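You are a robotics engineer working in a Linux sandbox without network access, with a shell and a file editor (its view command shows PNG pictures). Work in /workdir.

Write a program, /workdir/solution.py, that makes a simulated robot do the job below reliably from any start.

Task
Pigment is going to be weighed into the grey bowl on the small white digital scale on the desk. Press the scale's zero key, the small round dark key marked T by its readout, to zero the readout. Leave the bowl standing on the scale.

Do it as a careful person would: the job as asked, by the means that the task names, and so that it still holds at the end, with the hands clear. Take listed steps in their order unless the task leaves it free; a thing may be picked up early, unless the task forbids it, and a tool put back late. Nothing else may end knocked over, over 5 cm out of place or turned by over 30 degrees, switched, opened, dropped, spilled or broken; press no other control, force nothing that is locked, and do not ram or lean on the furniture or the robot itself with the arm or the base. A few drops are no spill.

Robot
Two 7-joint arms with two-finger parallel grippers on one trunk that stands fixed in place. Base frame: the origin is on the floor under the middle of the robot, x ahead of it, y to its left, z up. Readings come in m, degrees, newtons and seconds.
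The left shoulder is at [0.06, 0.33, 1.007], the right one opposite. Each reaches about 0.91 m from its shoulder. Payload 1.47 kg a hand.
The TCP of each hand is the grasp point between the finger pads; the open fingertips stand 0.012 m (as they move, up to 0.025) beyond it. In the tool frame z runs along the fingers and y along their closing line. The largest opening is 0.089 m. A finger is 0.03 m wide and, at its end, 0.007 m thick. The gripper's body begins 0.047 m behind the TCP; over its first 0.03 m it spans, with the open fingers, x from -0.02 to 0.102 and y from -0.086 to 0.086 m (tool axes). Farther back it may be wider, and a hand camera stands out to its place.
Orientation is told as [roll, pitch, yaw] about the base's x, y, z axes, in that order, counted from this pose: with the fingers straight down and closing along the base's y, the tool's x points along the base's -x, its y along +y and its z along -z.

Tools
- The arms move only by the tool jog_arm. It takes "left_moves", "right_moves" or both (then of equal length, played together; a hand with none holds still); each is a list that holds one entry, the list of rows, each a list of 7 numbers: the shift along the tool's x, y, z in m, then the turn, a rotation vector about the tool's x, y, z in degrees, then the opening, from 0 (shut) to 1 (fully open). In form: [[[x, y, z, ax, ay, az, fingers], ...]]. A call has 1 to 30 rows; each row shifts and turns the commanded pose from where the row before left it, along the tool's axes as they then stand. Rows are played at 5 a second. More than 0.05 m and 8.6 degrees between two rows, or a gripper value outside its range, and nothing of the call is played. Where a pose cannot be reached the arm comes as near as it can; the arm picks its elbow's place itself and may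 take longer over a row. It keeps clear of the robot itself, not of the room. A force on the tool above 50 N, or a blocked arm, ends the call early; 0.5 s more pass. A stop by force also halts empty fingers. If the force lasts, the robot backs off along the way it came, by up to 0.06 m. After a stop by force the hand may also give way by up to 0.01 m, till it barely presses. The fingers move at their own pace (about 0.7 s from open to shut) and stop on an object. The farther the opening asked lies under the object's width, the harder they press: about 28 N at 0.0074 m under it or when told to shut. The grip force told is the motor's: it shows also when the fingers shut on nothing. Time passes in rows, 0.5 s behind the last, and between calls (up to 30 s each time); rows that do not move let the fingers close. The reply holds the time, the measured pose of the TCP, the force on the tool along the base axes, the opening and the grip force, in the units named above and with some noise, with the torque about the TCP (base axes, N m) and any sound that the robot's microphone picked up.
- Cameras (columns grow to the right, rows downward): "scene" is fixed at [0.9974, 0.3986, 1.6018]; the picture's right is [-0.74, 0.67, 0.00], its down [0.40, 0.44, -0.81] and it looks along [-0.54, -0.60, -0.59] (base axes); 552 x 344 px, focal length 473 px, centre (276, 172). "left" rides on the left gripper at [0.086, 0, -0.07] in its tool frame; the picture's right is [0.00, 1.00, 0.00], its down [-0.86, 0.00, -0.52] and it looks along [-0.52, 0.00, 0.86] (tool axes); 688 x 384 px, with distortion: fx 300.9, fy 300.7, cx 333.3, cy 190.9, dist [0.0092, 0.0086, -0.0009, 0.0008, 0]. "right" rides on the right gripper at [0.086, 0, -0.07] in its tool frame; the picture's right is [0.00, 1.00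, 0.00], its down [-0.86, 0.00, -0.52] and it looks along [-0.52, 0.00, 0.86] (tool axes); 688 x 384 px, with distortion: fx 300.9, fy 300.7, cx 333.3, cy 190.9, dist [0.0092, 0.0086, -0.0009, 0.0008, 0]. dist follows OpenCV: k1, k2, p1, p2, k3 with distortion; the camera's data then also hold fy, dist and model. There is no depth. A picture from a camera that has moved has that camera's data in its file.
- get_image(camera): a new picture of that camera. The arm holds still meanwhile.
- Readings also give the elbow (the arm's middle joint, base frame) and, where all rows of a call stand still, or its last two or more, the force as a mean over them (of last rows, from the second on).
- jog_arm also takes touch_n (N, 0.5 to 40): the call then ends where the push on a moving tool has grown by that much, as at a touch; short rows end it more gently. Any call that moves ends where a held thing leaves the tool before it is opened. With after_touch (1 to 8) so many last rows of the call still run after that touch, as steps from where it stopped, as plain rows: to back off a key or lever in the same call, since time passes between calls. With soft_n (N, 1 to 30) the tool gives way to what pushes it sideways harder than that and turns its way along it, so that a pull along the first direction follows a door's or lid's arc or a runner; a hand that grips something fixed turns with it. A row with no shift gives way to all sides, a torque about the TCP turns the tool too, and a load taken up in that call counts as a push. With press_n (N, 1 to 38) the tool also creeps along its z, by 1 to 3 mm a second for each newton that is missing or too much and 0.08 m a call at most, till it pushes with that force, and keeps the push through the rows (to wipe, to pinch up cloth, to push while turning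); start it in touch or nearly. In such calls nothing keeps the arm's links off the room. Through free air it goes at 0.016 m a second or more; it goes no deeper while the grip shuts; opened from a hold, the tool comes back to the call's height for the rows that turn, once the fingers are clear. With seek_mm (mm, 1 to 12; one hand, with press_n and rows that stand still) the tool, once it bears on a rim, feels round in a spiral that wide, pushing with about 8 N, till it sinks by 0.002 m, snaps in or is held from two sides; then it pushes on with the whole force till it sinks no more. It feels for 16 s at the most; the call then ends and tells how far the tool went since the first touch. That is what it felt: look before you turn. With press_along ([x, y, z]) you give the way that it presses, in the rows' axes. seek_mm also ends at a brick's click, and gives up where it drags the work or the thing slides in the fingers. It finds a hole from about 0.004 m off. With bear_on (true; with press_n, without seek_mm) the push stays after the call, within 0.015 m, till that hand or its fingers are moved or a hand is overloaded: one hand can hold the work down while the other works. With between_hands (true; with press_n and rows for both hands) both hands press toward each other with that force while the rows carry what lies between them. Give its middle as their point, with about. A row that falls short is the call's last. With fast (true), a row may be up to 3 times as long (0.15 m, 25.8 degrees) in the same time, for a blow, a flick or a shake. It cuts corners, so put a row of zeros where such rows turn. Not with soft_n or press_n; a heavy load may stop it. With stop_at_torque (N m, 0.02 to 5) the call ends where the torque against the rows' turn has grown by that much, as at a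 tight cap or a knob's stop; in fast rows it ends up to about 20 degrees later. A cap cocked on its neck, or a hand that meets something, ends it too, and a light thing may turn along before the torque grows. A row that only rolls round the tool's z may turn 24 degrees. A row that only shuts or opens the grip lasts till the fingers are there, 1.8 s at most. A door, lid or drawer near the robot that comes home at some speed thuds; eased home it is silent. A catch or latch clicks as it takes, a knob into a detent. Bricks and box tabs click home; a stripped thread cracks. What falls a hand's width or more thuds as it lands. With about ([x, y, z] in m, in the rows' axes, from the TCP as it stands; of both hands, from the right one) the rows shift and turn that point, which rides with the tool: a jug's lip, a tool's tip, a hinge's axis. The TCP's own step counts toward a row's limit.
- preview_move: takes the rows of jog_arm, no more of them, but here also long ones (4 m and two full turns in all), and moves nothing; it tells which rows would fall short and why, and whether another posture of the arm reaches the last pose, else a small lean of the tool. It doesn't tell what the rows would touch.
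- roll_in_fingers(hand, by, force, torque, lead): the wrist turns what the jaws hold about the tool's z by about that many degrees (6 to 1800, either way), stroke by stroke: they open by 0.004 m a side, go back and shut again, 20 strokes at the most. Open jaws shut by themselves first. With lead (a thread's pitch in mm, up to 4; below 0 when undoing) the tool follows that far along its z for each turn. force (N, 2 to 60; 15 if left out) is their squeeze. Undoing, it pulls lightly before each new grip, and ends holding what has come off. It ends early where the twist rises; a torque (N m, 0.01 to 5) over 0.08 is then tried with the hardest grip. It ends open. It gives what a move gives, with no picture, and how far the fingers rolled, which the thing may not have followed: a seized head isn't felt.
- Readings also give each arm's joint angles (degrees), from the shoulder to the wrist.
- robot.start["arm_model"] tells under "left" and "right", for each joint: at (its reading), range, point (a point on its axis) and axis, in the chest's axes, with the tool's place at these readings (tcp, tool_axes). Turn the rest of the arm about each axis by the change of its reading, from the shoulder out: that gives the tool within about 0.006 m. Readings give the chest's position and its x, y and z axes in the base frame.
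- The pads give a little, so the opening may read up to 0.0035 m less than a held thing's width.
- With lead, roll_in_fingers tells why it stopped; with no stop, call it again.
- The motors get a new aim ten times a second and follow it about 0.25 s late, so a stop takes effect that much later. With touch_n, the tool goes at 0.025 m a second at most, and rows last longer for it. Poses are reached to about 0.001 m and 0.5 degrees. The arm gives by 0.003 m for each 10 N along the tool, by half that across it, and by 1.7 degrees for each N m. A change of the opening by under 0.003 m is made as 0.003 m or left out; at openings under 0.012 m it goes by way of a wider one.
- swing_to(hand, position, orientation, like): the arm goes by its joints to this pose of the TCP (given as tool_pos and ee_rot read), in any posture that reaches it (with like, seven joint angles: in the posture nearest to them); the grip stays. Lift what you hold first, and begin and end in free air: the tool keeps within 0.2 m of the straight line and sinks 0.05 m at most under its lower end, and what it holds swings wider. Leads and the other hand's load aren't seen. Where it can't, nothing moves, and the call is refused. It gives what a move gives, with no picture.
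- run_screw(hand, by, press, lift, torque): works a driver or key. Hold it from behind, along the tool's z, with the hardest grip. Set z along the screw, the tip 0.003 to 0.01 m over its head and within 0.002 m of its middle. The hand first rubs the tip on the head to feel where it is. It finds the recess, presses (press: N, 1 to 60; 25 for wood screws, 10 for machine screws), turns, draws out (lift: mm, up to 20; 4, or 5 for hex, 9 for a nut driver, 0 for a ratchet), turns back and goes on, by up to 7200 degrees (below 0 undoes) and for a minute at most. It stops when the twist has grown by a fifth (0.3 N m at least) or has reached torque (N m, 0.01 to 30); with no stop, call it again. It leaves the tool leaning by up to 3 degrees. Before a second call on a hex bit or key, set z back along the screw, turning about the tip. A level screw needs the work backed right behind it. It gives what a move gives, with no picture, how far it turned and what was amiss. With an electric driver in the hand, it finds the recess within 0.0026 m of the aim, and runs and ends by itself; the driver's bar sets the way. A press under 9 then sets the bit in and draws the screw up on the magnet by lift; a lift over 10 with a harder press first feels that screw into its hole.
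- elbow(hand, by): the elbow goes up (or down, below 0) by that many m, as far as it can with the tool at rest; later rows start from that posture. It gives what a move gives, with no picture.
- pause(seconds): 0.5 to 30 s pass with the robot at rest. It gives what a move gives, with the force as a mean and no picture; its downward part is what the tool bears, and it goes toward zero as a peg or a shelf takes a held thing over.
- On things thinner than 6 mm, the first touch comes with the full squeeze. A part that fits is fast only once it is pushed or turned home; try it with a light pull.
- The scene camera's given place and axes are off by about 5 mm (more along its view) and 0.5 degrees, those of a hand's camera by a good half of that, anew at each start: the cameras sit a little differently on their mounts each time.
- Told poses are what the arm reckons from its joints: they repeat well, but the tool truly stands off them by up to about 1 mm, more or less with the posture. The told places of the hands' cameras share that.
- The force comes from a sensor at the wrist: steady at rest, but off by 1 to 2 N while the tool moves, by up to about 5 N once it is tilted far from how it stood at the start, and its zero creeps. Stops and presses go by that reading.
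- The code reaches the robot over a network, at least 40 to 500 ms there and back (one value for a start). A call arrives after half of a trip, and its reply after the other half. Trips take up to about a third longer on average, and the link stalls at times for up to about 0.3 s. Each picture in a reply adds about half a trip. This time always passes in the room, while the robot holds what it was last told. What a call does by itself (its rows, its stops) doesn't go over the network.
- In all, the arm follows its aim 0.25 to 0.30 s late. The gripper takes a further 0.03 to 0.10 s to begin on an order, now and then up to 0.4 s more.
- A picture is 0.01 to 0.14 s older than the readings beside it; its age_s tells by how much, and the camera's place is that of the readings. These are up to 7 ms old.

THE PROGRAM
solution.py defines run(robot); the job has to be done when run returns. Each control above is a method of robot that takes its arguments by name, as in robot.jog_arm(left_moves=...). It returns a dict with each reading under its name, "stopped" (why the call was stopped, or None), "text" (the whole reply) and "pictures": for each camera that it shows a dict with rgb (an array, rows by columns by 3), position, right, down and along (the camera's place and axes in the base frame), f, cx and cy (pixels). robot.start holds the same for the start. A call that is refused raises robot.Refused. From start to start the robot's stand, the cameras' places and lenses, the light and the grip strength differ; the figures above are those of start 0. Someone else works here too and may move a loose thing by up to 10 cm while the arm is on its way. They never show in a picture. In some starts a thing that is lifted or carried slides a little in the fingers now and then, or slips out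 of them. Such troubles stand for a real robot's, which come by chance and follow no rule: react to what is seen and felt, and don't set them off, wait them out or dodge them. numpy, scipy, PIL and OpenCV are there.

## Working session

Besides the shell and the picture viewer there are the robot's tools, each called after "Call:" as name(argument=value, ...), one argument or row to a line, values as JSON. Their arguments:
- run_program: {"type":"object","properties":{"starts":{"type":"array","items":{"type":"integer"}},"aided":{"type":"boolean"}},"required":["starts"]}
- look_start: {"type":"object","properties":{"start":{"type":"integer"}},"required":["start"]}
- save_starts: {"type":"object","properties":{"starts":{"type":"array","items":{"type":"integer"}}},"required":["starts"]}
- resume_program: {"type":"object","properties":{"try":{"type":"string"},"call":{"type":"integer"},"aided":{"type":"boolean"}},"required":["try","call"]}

Start 0 reads:
t: 0.0
left_tool_pos: [0.3711, 0.124, 1.2339]
left_ee_rot: [0.0, -0.1, -0.1]
left_force: [0.0, 0.0, 0.0]
left_ft_torque: [0.0, 0.0, 0.0]
left_finger_gap: 0.0887
left_gripper_force: 0.0
left_joint angles: [52.3, -12.0, -15.0, 84.1, -3.3, 107.4, -143.4]
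left_elbow: [0.064, 0.3471, 1.3041]
right_tool_pos: [0.3477, -0.1809, 1.2323]
right_ee_rot: [0.1, 0.0, -0.1]
right_force: [0.0, 0.0, 0.0]
right_ft_torque: [0.0, 0.0, 0.0]
right_finger_gap: 0.0887
right_gripper_force: 0.0
right_joint angles: [70.7, -24.9, -27.7, 92.3, -11.9, 109.6, -138.7]
right_elbow: [0.056, -0.4148, 1.292]
chest position: [0.0, -0.0, 1.007]
chest axes: [[1.0, -0.0004, 0.0], [0.0004, 1.0, 0.0], [0.0, 0.0, 1.0]]
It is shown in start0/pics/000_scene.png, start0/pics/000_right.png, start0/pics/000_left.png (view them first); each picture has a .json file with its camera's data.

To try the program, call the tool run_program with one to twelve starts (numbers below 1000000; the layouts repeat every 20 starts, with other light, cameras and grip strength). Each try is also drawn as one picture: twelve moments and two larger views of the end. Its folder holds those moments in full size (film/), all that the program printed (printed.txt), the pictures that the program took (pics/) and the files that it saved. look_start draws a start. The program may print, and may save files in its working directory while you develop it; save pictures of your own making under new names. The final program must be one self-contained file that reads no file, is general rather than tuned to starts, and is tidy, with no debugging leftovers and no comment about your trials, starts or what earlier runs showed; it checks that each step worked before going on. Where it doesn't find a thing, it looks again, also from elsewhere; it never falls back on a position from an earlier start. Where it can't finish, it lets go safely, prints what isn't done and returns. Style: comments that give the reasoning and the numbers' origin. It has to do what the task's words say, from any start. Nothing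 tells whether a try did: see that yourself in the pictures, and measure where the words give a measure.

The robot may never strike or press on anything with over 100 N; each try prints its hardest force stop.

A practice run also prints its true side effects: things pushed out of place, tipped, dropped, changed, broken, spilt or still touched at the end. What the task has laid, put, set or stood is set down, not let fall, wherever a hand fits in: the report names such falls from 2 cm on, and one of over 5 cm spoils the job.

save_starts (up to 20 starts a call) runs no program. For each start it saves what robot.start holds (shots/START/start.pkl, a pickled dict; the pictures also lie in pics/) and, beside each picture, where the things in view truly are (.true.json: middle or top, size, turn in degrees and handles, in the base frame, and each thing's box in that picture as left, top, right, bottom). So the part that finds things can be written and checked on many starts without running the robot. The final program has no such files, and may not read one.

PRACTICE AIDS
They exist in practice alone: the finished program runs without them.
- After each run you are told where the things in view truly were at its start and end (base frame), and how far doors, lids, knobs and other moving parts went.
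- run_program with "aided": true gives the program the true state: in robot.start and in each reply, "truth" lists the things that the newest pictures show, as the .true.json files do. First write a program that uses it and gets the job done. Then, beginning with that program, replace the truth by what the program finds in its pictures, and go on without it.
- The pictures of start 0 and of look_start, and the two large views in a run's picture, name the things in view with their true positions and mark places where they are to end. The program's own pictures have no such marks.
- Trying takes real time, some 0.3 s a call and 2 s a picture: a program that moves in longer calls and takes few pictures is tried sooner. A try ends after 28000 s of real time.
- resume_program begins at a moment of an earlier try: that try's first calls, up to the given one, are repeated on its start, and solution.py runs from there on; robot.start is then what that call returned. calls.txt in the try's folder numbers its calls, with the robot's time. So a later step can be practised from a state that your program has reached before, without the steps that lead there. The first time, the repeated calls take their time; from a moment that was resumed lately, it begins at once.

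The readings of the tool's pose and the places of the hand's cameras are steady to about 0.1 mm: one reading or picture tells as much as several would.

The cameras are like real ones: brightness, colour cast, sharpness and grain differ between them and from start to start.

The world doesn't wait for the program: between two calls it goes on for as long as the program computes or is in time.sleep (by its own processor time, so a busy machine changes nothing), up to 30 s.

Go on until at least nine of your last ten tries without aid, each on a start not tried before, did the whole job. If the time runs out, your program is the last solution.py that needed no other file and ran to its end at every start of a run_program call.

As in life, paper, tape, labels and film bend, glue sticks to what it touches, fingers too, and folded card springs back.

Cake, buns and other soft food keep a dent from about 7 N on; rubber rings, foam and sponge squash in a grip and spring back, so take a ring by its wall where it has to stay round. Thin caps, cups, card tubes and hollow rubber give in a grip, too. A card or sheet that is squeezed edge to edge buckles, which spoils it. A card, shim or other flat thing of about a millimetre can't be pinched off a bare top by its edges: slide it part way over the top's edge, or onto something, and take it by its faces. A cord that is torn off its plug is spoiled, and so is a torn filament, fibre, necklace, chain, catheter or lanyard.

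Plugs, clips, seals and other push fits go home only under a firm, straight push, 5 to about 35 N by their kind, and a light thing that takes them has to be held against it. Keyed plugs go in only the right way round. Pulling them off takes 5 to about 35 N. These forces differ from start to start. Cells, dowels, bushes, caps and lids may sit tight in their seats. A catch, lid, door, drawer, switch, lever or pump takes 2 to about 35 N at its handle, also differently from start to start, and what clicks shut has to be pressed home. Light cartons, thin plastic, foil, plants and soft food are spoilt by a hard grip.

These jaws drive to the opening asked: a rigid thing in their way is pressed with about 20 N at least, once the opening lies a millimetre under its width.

```bash
cd /workdir; ls -laR . | head -50; cat start0/pics/*.json
```

```text
.:
total 16
drwxr-xr-x  4 agent agent 4096 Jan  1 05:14 .
drwxr-xr-x 22 root  root  4096 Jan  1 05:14 ..
drwxr-xr-x  2 agent agent 4096 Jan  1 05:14 pics
drwxr-xr-x  3 agent agent 4096 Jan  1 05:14 start0

./pics:
total 8
drwxr-xr-x 2 agent agent 4096 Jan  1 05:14 .
drwxr-xr-x 4 agent agent 4096 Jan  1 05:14 ..

./start0:
total 12
drwxr-xr-x 3 agent agent 4096 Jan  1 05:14 .
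drwxr-xr-x 4 agent agent 4096 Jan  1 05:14 ..
drwxr-xr-x 2 agent agent 4096 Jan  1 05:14 pics

./start0/pics:
total 940
drwxr-xr-x 2 agent agent   4096 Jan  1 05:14 .
drwxr-xr-x 3 agent agent   4096 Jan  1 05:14 ..
-rw-r--r-- 1 agent agent    272 Jan  1  1970 000_left.json
-rw-r--r-- 1 agent agent 281527 Jan  1  1970 000_left.png
-rw-r--r-- 1 agent agent    272 Jan  1  1970 000_right.json
-rw-r--r-- 1 agent agent 368881 Jan  1  1970 000_right.png
-rw-r--r-- 1 agent agent    198 Jan  1  1970 000_scene.json
-rw-r--r-- 1 agent agent 284582 Jan  1  1970 000_scene.png
{"position": [0.2846, 0.1246, 1.3042], "right": [0.0015, 1.0, 0.0012], "down": [0.8552, -0.002, 0.5183], "along": [0.5183, 0.0003, -0.8552], "f": 300.9, "cx": 333.3, "cy": 190.9, "fy": 300.7, "dist": [0.0092, 0.0086, -0.0009, 0.0008, 0], "model": "radial", "age_s": 0.028}{"position": [0.262, -0.1805, 1.3026], "right": [0.0025, 1.0, 0.002], "down": [0.8562, -0.0032, 0.5167], "along": [0.5167, 0.0004, -0.8562], "f": 300.9, "cx": 333.3, "cy": 190.9, "fy": 300.7, "dist": [0.0092, 0.0086, -0.0009, 0.0008, 0], "model": "radial", "age_s": 0.024}{"position": [0.9974, 0.3986, 1.6018], "right": [-0.7395, 0.6732, 0.0], "down": [0.3989, 0.4382, -0.8055], "along": [-0.5423, -0.5956, -0.5926], "f": 472.6, "cx": 276.0, "cy": 172.0, "age_s": 0.047}
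```

View /workdir/start0/pics/000_scene.png

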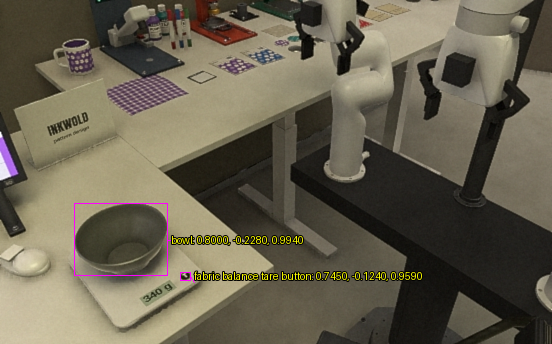

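View /workdir/start0/pics/000_right.png

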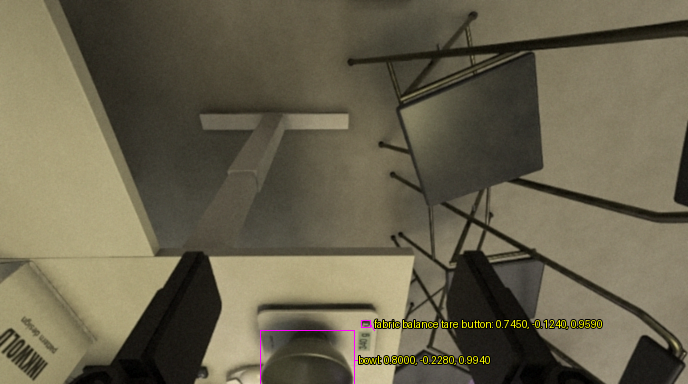

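View /workdir/start0/pics/000_left.png

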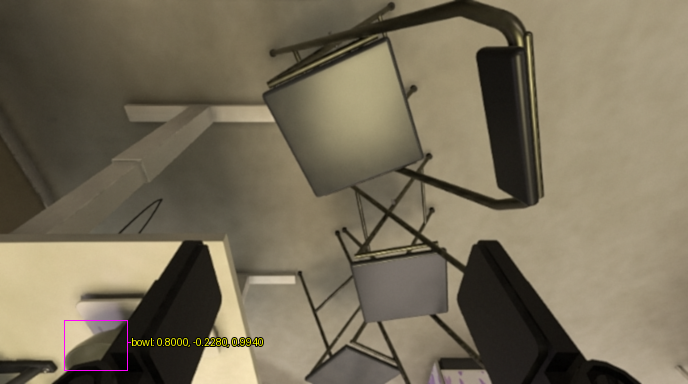

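Call:
save_starts(
  starts=[0,1,2,3,4,5,6,7,8,9,10,11,12,13,14,15,16,17,18,19],
)

```text
shots/0: start.pkl, pics/000_scene.true.json, pics/000_right.true.json, pics/000_left.true.json
shots/1: start.pkl, pics/000_scene.true.json, pics/000_right.true.json, pics/000_left.true.json
shots/2: start.pkl, pics/000_scene.true.json, pics/000_right.true.json, pics/000_left.true.json
shots/3: start.pkl, pics/000_scene.true.json, pics/000_right.true.json, pics/000_left.true.json
shots/4: start.pkl, pics/000_scene.true.json, pics/000_right.true.json, pics/000_left.true.json
shots/5: start.pkl, pics/000_scene.true.json, pics/000_right.true.json, pics/000_left.true.json
shots/6: start.pkl, pics/000_scene.true.json, pics/000_right.true.json, pics/000_left.true.json
shots/7: start.pkl, pics/000_scene.true.json, pics/000_right.true.json, pics/000_left.true.json
shots/8: start.pkl, pics/000_scene.true.json, pics/000_right.true.json, pics/000_left.true.json
shots/9: start.pkl, pics/000_scene.true.json, pics/000_right.true.json, pics/000_left.true.json
shots/10: start.pkl, pics/000_scene.true.json, pics/000_right.true.json, pics/000_left.true.json
shots/11: start.pkl, pics/000_scene.true.json, pics/000_right.true.json, pics/000_left.true.json
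shots/12: start.pkl, pics/000_scene.true.json, pics/000_right.true.json, pics/000_left.true.json
shots/13: start.pkl, pics/000_scene.true.json, pics/000_right.true.json, pics/000_left.true.json
shots/14: start.pkl, pics/000_scene.true.json, pics/000_right.true.json, pics/000_left.true.json
shots/15: start.pkl, pics/000_scene.true.json, pics/000_right.true.json, pics/000_left.true.json
shots/16: start.pkl, pics/000_scene.true.json, pics/000_right.true.json, pics/000_left.true.json
shots/17: start.pkl, pics/000_scene.true.json, pics/000_right.true.json, pics/000_left.true.json
shots/18: start.pkl, pics/000_scene.true.json, pics/000_right.true.json, pics/000_left.true.json
shots/19: start.pkl, pics/000_scene.true.json, pics/000_right.true.json, pics/000_left.true.json
```

```bash
cd /workdir; ls -R shots | head -40; nproc; python3 -c "import cv2,scipy,numpy,sys;print(cv2.__version__,scipy.__version__,numpy.__version__,sys.version)"; pip list 2>/dev/null
```

```text
shots:
0
1
10
11
12
13
14
15
16
17
18
19
2
3
4
5
6
7
8
9

shots/0:
pics
start.pkl

shots/0/pics:
000_left.json
000_left.png
000_left.true.json
000_right.json
000_right.png
000_right.true.json
000_scene.json
000_scene.png
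000_scene.true.json

shots/1:
pics
start.pkl
2
4.12.0 1.16.1 2.3.5 3.13.15 (main, Aug  5 2026, 12:25:43) [GCC 15.3.0]
```

```bash
cd /workdir; cat shots/0/pics/*.true.json; echo; python3 -c "
import pickle
s=pickle.load(open('shots/0/start.pkl','rb'))
for k,v in s.items():
    if k=='pictures':
        for c,p in v.items(): print(c,{a:(b.shape if a=='rgb' else b) for a,b in p.items()})
    else: print(k,repr(v))
"
```

```text
{"time_s": 0.0, "things": [{"name": "fabric balance tare button", "centre": [0.745, -0.124, 0.959], "handles": [[0.745, -0.124, 0.961]], "moves": "slides", "axis": [0.0, 0.0, -1.0], "now": -0.0, "shut_open": [0.0, 0.002]}, {"name": "bowl", "centre": [0.8, -0.228, 0.994], "size": [0.158, 0.154, 0.071], "yaw": 180.0, "tilt": 0, "foot_top_z": [0.958, 1.029], "box": [64, 320, 127, 370]}]}{"time_s": 0.0, "things": [{"name": "fabric balance tare button", "centre": [0.745, -0.124, 0.959], "handles": [[0.745, -0.124, 0.961]], "moves": "slides", "axis": [0.0, 0.0, -1.0], "now": -0.0, "shut_open": [0.0, 0.002], "box": [361, 320, 370, 327]}, {"name": "bowl", "centre": [0.8, -0.228, 0.994], "size": [0.158, 0.154, 0.071], "yaw": 180.0, "tilt": 0, "foot_top_z": [0.958, 1.029], "box": [260, 330, 354, 385]}]}{"time_s": 0.0, "things": [{"name": "fabric balance tare button", "centre": [0.745, -0.124, 0.959], "handles": [[0.745, -0.124, 0.961]], "moves": "slides", "axis": [0.0, 0.0, -1.0], "now": -0.0, "shut_open": [0.0, 0.002], "box": [180, 272, 190, 280]}, {"name": "bowl", "centre": [0.8, -0.228, 0.994], "size": [0.158, 0.154, 0.071], "yaw": 180.0, "tilt": 0, "foot_top_z": [0.958, 1.029], "box": [74, 203, 167, 275]}]}
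stopped None
text 't: 0.0\nleft_tool_pos: [0.3711, 0.124, 1.2339]\nleft_ee_rot: [0.0, -0.1, -0.1]\nleft_force: [0.0, 0.0, 0.0]\nleft_ft_torque: [0.0, 0.0, 0.0]\nleft_finger_gap: 0.0887\nleft_gripper_force: 0.0\nleft_joint angles: [52.3, -12.0, -15.0, 84.1, -3.3, 107.4, -143.4]\nleft_elbow: [0.064, 0.3471, 1.3041]\nright_tool_pos: [0.3477, -0.1809, 1.2323]\nright_ee_rot: [0.1, 0.0, -0.1]\nright_force: [0.0, 0.0, 0.0]\nright_ft_torque: [0.0, 0.0, 0.0]\nright_finger_gap: 0.0887\nright_gripper_force: 0.0\nright_joint angles: [70.7, -24.9, -27.7, 92.3, -11.9, 109.6, -138.7]\nright_elbow: [0.056, -0.4148, 1.292]\nchest position: [0.0, -0.0, 1.007]\nchest axes: [[1.0, -0.0004, 0.0], [0.0004, 1.0, 0.0], [0.0, 0.0, 1.0]]'
t 0.0
left_tool_pos [0.3711, 0.124, 1.2339]
left_ee_rot [0.0, -0.1, -0.1]
left_force [0.0, 0.0, 0.0]
left_ft_torque [0.0, 0.0, 0.0]
left_finger_gap 0.0887
left_gripper_force 0.0
left_joint angles [52.3, -12.0, -15.0, 84.1, -3.3, 107.4, -143.4]
left_elbow [0.064, 0.3471, 1.3041]
right_tool_pos [0.3477, -0.1809, 1.2323]
right_ee_rot [0.1, 0.0, -0.1]
right_force [0.0, 0.0, 0.0]
right_ft_torque [0.0, 0.0, 0.0]
right_finger_gap 0.0887
right_gripper_force 0.0
right_joint angles [70.7, -24.9, -27.7, 92.3, -11.9, 109.6, -138.7]
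right_elbow [0.056, -0.4148, 1.292]
chest position [0.0, -0.0, 1.007]
chest axes [[1.0, -0.0004, 0.0], [0.0004, 1.0, 0.0], [0.0, 0.0, 1.0]]
scene {'position': array([0.9974, 0.3986, 1.6018]), 'right': array([-0.7395,  0.6732,  0.    ]), 'down': array([ 0.3989,  0.4382, -0.8055]), 'along': array([-0.5423, -0.5956, -0.5926]), 'f': 472.6, 'cx': 276.0, 'cy': 172.0, 'age_s': 0.047, 'rgb': (344, 552, 3)}
right {'position': array([ 0.262 , -0.1805,  1.3026]), 'right': array([0.0025, 1.    , 0.002 ]), 'down': array([ 0.8562, -0.0032,  0.5167]), 'along': array([ 5.167e-01,  4.000e-04, -8.562e-01]), 'f': 300.9, 'cx': 333.3, 'cy': 190.9, 'fy': 300.7, 'dist': array([ 0.0092,  0.0086, -0.0009,  0.0008,  0.    ]), 'model': 'radial', 'age_s': 0.024, 'rgb': (384, 688, 3)}
left {'position': array([0.2846, 0.1246, 1.3042]), 'right': array([0.0015, 1.    , 0.0012]), 'down': array([ 0.8552, -0.002 ,  0.5183]), 'along': array([ 5.183e-01,  3.000e-04, -8.552e-01]), 'f': 300.9, 'cx': 333.3, 'cy': 190.9, 'fy': 300.7, 'dist': array([ 0.0092,  0.0086, -0.0009,  0.0008,  0.    ]), 'model': 'radial', 'age_s': 0.028, 'rgb': (384, 688, 3)}
arm_model {'left': {'at': [52.31, -12.0, -14.96, 84.11, -3.31, 107.43, -143.37], 'range': [[-175.0, 175.0], [-116.0, 118.0], [-175.0, 175.0], [-3.0, 181.0], [-175.0, 175.0], [-95.0, 178.0], [-175.0, 175.0]], 'point': [[0.06, 0.33, 0.0], [0.06, 0.33, 0.0], [0.0228, 0.3782, 0.2866], [0.0638, 0.3472, 0.2971], [0.3098, 0.1694, 0.4738], [0.3098, 0.1694, 0.4738], [0.3709, 0.1241, 0.3768]], 'axis': [[0.0, 0.0, -1.0], [0.7913, 0.6114, 0.0], [0.1271, -0.1645, -0.9782], [0.6101, 0.7905, -0.0537], [-0.7649, 0.57, -0.3002], [0.5972, 0.8021, 0.0015], [-0.0014, -0.0008, 1.0]], 'slides': [False, False, False, False, False, False, False], 'tcp': [0.3711, 0.1242, 0.227], 'tool_axes':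 [[-1.0, 0.0007, -0.0014], [0.0007, 1.0, 0.0008], [0.0014, 0.0008, -1.0]]}, 'right': {'at': [70.73, -24.87, -27.71, 92.26, -11.9, 109.61, -138.7], 'range': [[-175.0, 175.0], [-116.0, 118.0], [-175.0, 175.0], [-3.0, 181.0], [-175.0, 175.0], [-95.0, 178.0], [-175.0, 175.0]], 'point': [[0.06, -0.33, 0.0], [0.06, -0.33, 0.0], [0.0193, -0.4463, 0.2658], [0.0563, -0.4146, 0.2854], [0.2905, -0.2312, 0.4719], [0.2905, -0.2312, 0.4719], [0.3477, -0.181, 0.375]], 'axis': [[0.0, 0.0, 1.0], [-0.944, 0.33, 0.0], [-0.1388, -0.3971, 0.9072], [-0.6965, 0.6904, 0.1956], [0.7089, 0.62, 0.3362], [-0.6586, 0.7525, 0.0013], [-0.0004, 0.0015, -1.0]], 'slides': [False, False, False, False, False, False, False], 'tcp': [0.3476, -0.1807, 0.2252], 'tool_axes': [[-1.0, 0.0017, 0.0004], [0.0017, 1.0, 0.0015], [-0.0004, 0.0015, -1.0]]}}
```

```bash
cd /workdir; mkdir -p dev; python3 -c "
import pickle,json,cv2,numpy as np
for cam in ['scene','left','right']:
  for part in range(2 if cam!='scene' else 2):
    ims=[]
    for i in range(part*10,part*10+10):
        s=pickle.load(open(f'shots/{i}/start.pkl','rb'))
        im=s['pictures'][cam]['rgb'][:,:,::-1].copy()
        im=cv2.resize(im,(552,344 if cam=='scene' else 308))
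        cv2.putText(im,str(i),(5,25),0,0.8,(0,0,255),2)
        ims.append(im)
    ims+= [ims[0]*0]*2
    cv2.imwrite(f'dev/{cam}{part}.png',np.vstack([np.hstack(ims[r*3:r*3+3]) for r in range(4)]))
for i in range(20):
    s=pickle.load(open(f'shots/{i}/start.pkl','rb'))
    print(i,s['left_tool_pos'],s['right_tool_pos'],s['pictures']['scene']['position'],s['pictures']['scene']['rgb'].shape)
    print('   ',open(f'shots/{i}/pics/000_scene.true.json').read())
"
```

```text
0 [0.3711, 0.124, 1.2339] [0.3477, -0.1809, 1.2323] [0.9974 0.3986 1.6018] (344, 552, 3)
    {"time_s": 0.0, "things": [{"name": "fabric balance tare button", "centre": [0.745, -0.124, 0.959], "handles": [[0.745, -0.124, 0.961]], "moves": "slides", "axis": [0.0, 0.0, -1.0], "now": -0.0, "shut_open": [0.0, 0.002], "box": [180, 272, 190, 280]}, {"name": "bowl", "centre": [0.8, -0.228, 0.994], "size": [0.158, 0.154, 0.071], "yaw": 180.0, "tilt": 0, "foot_top_z": [0.958, 1.029], "box": [74, 203, 167, 275]}]}
1 [0.3132, 0.0673, 1.2514] [0.3589, -0.1547, 1.1582] [1.0553 0.1666 1.7128] (344, 552, 3)
    {"time_s": 0.0, "things": [{"name": "fabric balance tare button", "centre": [0.745, -0.074, 0.959], "handles": [[0.745, -0.074, 0.961]], "moves": "slides", "axis": [0.0, 0.0, -1.0], "now": -0.0, "shut_open": [0.0, 0.002], "box": [226, 263, 235, 272]}, {"name": "bowl", "centre": [0.8, -0.178, 0.994], "size": [0.158, 0.154, 0.071], "yaw": 180.0, "tilt": 0, "foot_top_z": [0.958, 1.029], "box": [114, 215, 206, 296]}]}
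2 [0.376, 0.1123, 1.2243] [0.3351, -0.2024, 1.2437] [ 0.6424 -0.6452  1.6641] (344, 552, 3)
    {"time_s": 0.0, "things": [{"name": "fabric balance tare button", "centre": [0.795, -0.074, 0.959], "handles": [[0.795, -0.074, 0.961]], "moves": "slides", "axis": [0.0, 0.0, -1.0], "now": -0.0, "shut_open": [0.0, 0.002], "box": [381, 226, 391, 234]}, {"name": "bowl", "centre": [0.85, -0.178, 0.994], "size": [0.158, 0.154, 0.071], "yaw": 180.0, "tilt": 0, "foot_top_z": [0.958, 1.029], "box": [383, 219, 484, 305]}]}
3 [0.3807, 0.0915, 1.1618] [0.3242, -0.2197, 1.2168] [0.7586 0.4307 1.631 ] (344, 552, 3)
    {"time_s": 0.0, "things": [{"name": "fabric balance tare button", "centre": [0.745, -0.124, 0.959], "handles": [[0.745, -0.124, 0.961]], "moves": "slides", "axis": [0.0, 0.0, -1.0], "now": -0.0, "shut_open": [0.0, 0.002], "box": [174, 262, 184, 271]}, {"name": "bowl", "centre": [0.8, -0.228, 0.994], "size": [0.158, 0.154, 0.071], "yaw": 180.0, "tilt": 0, "foot_top_z": [0.958, 1.029], "box": [88, 178, 178, 248]}]}
4 [0.3835, 0.0796, 1.2216] [0.358, -0.1587, 1.1991] [1.0315 0.3481 1.5694] (344, 552, 3)
    {"time_s": 0.0, "things": [{"name": "fabric balance tare button", "centre": [0.745, -0.074, 0.959], "handles": [[0.745, -0.074, 0.961]], "moves": "slides", "axis": [0.0, 0.0, -1.0], "now": -0.0, "shut_open": [0.0, 0.002], "box": [203, 273, 214, 282]}, {"name": "bowl", "centre": [0.8, -0.178, 0.994], "size": [0.158, 0.154, 0.071], "yaw": 180.0, "tilt": 0, "foot_top_z": [0.958, 1.029], "box": [85, 201, 186, 281]}]}
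5 [0.3788, 0.0994, 1.2301] [0.3412, -0.192, 1.1713] [1.0658 0.3322 1.6154] (344, 552, 3)
    {"time_s": 0.0, "things": [{"name": "fabric balance tare button", "centre": [0.795, -0.074, 0.959], "handles": [[0.795, -0.074, 0.961]], "moves": "slides", "axis": [0.0, 0.0, -1.0], "now": -0.0, "shut_open": [0.0, 0.002], "box": [191, 272, 201, 282]}, {"name": "bowl", "centre": [0.85, -0.178, 0.994], "size": [0.158, 0.154, 0.071], "yaw": 180.0, "tilt": 0, "foot_top_z": [0.958, 1.029], "box": [71, 204, 172, 284]}]}
6 [0.3819, 0.0856, 1.1962] [0.3102, -0.239, 1.2189] [ 0.7469 -0.6242  1.6726] (344, 552, 3)
    {"time_s": 0.0, "things": [{"name": "fabric balance tare button", "centre": [0.745, -0.124, 0.959], "handles": [[0.745, -0.124, 0.961]], "moves": "slides", "axis": [0.0, 0.0, -1.0], "now": -0.0, "shut_open": [0.0, 0.002], "box": [366, 240, 375, 245]}, {"name": "bowl", "centre": [0.8, -0.228, 0.994], "size": [0.158, 0.154, 0.071], "yaw": 180.0, "tilt": 0, "foot_top_z": [0.958, 1.029], "box": [347, 240, 451, 335]}]}
7 [0.3784, 0.1, 1.176] [0.3398, -0.1953, 1.224] [0.7041 0.3597 1.7268] (344, 552, 3)
    {"time_s": 0.0, "things": [{"name": "fabric balance tare button", "centre": [0.745, -0.074, 0.959], "handles": [[0.745, -0.074, 0.961]], "moves": "slides", "axis": [0.0, 0.0, -1.0], "now": -0.0, "shut_open": [0.0, 0.002], "box": [186, 264, 196, 274]}, {"name": "bowl", "centre": [0.8, -0.178, 0.994], "size": [0.158, 0.154, 0.071], "yaw": 180.0, "tilt": 0, "foot_top_z": [0.958, 1.029], "box": [100, 174, 190, 249]}]}
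8 [0.3644, 0.1423, 1.1441] [0.342, -0.1902, 1.1494] [0.9243 0.9008 1.6469] (344, 552, 3)
    {"time_s": 0.0, "things": [{"name": "bowl", "centre": [0.85, -0.178, 0.994], "size": [0.158, 0.154, 0.071], "yaw": 180.0, "tilt": 0, "foot_top_z": [0.958, 1.029], "box": [141, 170, 203, 215]}]}
9 [0.3732, 0.1192, 1.1495] [0.3084, -0.2417, 1.149] [0.9493 0.2236 1.7159] (344, 552, 3)
    {"time_s": 0.0, "things": [{"name": "fabric balance tare button", "centre": [0.745, -0.124, 0.959], "handles": [[0.745, -0.124, 0.961]], "moves": "slides", "axis": [0.0, 0.0, -1.0], "now": -0.0, "shut_open": [0.0, 0.002], "box": [184, 273, 195, 283]}, {"name": "bowl", "centre": [0.8, -0.228, 0.994], "size": [0.158, 0.154, 0.071], "yaw": 180.0, "tilt": 0, "foot_top_z": [0.958, 1.029], "box": [64, 208, 163, 295]}]}
10 [0.3137, 0.0661, 1.2443] [0.34, -0.1941, 1.2503] [ 0.7209 -0.5453  1.7521] (344, 552, 3)
    {"time_s": 0.0, "things": [{"name": "fabric balance tare button", "centre": [0.745, -0.074, 0.959], "handles": [[0.745, -0.074, 0.961]], "moves": "slides", "axis": [0.0, 0.0, -1.0], "now": -0.0, "shut_open": [0.0, 0.002], "box": [358, 237, 368, 245]}, {"name": "bowl", "centre": [0.8, -0.178, 0.994], "size": [0.158, 0.154, 0.071], "yaw": 180.0, "tilt": 0, "foot_top_z": [0.958, 1.029], "box": [341, 240, 435, 328]}]}
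11 [0.3714, 0.1238, 1.1827] [0.336, -0.2016, 1.1614] [ 1.0247 -0.2872  1.7436] (344, 552, 3)
    {"time_s": 0.0, "things": [{"name": "fabric balance tare button", "centre": [0.795, -0.074, 0.959], "handles": [[0.795, -0.074, 0.961]], "moves": "slides", "axis": [0.0, 0.0, -1.0], "now": -0.0, "shut_open": [0.0, 0.002], "box": [327, 252, 335, 260]}, {"name": "bowl", "centre": [0.85, -0.178, 0.994], "size": [0.158, 0.154, 0.071], "yaw": 180.0, "tilt": 0, "foot_top_z": [0.958, 1.029], "box": [258, 248, 340, 331]}]}
12 [0.3793, 0.0988, 1.1642] [0.3298, -0.2115, 1.2037] [1.0924 0.2709 1.5499] (344, 552, 3)
    {"time_s": 0.0, "things": [{"name": "fabric balance tare button", "centre": [0.745, -0.124, 0.959], "handles": [[0.745, -0.124, 0.961]], "moves": "slides", "axis": [0.0, 0.0, -1.0], "now": -0.0, "shut_open": [0.0, 0.002], "box": [193, 275, 204, 284]}, {"name": "bowl", "centre": [0.8, -0.228, 0.994], "size": [0.158, 0.154, 0.071], "yaw": 180.0, "tilt": 0, "foot_top_z": [0.958, 1.029], "box": [68, 210, 173, 291]}]}
13 [0.374, 0.117, 1.2068] [0.3399, -0.1941, 1.1745] [ 1.0661 -0.5796  1.9865] (344, 552, 3)
    {"time_s": 0.0, "things": [{"name": "fabric balance tare button", "centre": [0.745, -0.074, 0.959], "handles": [[0.745, -0.074, 0.961]], "moves": "slides", "axis": [0.0, 0.0, -1.0], "now": -0.0, "shut_open": [0.0, 0.002]}, {"name": "bowl", "centre": [0.8, -0.178, 0.994], "size": [0.158, 0.154, 0.071], "yaw": 180.0, "tilt": 0, "foot_top_z": [0.958, 1.029], "box": [289, 244, 361, 311]}]}
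14 [0.3634, 0.1455, 1.171] [0.3302, -0.2104, 1.2171] [1.1436 0.1821 1.6759] (344, 552, 3)
    {"time_s": 0.0, "things": [{"name": "fabric balance tare button", "centre": [0.795, -0.074, 0.959], "handles": [[0.795, -0.074, 0.961]], "moves": "slides", "axis": [0.0, 0.0, -1.0], "now": -0.0, "shut_open": [0.0, 0.002], "box": [222, 268, 231, 277]}, {"name": "bowl", "centre": [0.85, -0.178, 0.994], "size": [0.158, 0.154, 0.071], "yaw": 180.0, "tilt": 0, "foot_top_z": [0.958, 1.029], "box": [114, 223, 202, 299]}]}
15 [0.3858, 0.0654, 1.196] [0.3112, -0.2386, 1.22] [0.9386 0.3334 1.6344] (344, 552, 3)
    {"time_s": 0.0, "things": [{"name": "fabric balance tare button", "centre": [0.745, -0.124, 0.959], "handles": [[0.745, -0.124, 0.961]], "moves": "slides", "axis": [0.0, 0.0, -1.0], "now": -0.0, "shut_open": [0.0, 0.002], "box": [193, 280, 204, 290]}, {"name": "bowl", "centre": [0.8, -0.228, 0.994], "size": [0.158, 0.154, 0.071], "yaw": 180.0, "tilt": 0, "foot_top_z": [0.958, 1.029], "box": [84, 203, 181, 281]}]}
16 [0.3652, 0.1424, 1.2321] [0.3607, -0.153, 1.234] [0.9806 0.4467 1.6035] (344, 552, 3)
    {"time_s": 0.0, "things": [{"name": "fabric balance tare button", "centre": [0.745, -0.074, 0.959], "handles": [[0.745, -0.074, 0.961]], "moves": "slides", "axis": [0.0, 0.0, -1.0], "now": -0.0, "shut_open": [0.0, 0.002], "box": [183, 281, 193, 290]}, {"name": "bowl", "centre": [0.8, -0.178, 0.994], "size": [0.158, 0.154, 0.071], "yaw": 180.0, "tilt": 0, "foot_top_z": [0.958, 1.029], "box": [78, 210, 171, 283]}]}
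17 [0.3711, 0.1232, 1.2402] [0.3292, -0.2121, 1.2197] [ 1.6091 -0.2122  1.6892] (344, 552, 3)
    {"time_s": 0.0, "things": [{"name": "fabric balance tare button", "centre": [0.795, -0.074, 0.959], "handles": [[0.795, -0.074, 0.961]], "moves": "slides", "axis": [0.0, 0.0, -1.0], "now": -0.0, "shut_open": [0.0, 0.002], "box": [287, 250, 295, 256]}, {"name": "bowl", "centre": [0.85, -0.178, 0.994], "size": [0.158, 0.154, 0.071], "yaw": 180.0, "tilt": 0, "foot_top_z": [0.958, 1.029], "box": [208, 226, 284, 286]}]}
18 [0.3814, 0.0877, 1.2099] [0.3265, -0.2161, 1.1578] [1.1032 0.341  1.4862] (344, 552, 3)
    {"time_s": 0.0, "things": [{"name": "fabric balance tare button", "centre": [0.745, -0.074, 0.959], "handles": [[0.745, -0.074, 0.961]], "moves": "slides", "axis": [0.0, 0.0, -1.0], "now": -0.0, "shut_open": [0.0, 0.002], "box": [204, 265, 215, 274]}, {"name": "bowl", "centre": [0.8, -0.178, 0.994], "size": [0.158, 0.154, 0.071], "yaw": 180.0, "tilt": 0, "foot_top_z": [0.958, 1.029], "box": [78, 197, 184, 277]}]}
19 [0.3777, 0.1034, 1.1557] [0.3262, -0.2161, 1.2384] [0.96   0.3115 1.7297] (344, 552, 3)
    {"time_s": 0.0, "things": [{"name": "fabric balance tare button", "centre": [0.795, -0.074, 0.959], "handles": [[0.795, -0.074, 0.961]], "moves": "slides", "axis": [0.0, 0.0, -1.0], "now": -0.0, "shut_open": [0.0, 0.002], "box": [185, 290, 195, 300]}, {"name": "bowl", "centre": [0.85, -0.178, 0.994], "size": [0.158, 0.154, 0.071], "yaw": 180.0, "tilt": 0, "foot_top_z": [0.958, 1.029], "box": [80, 221, 170, 300]}]}
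```

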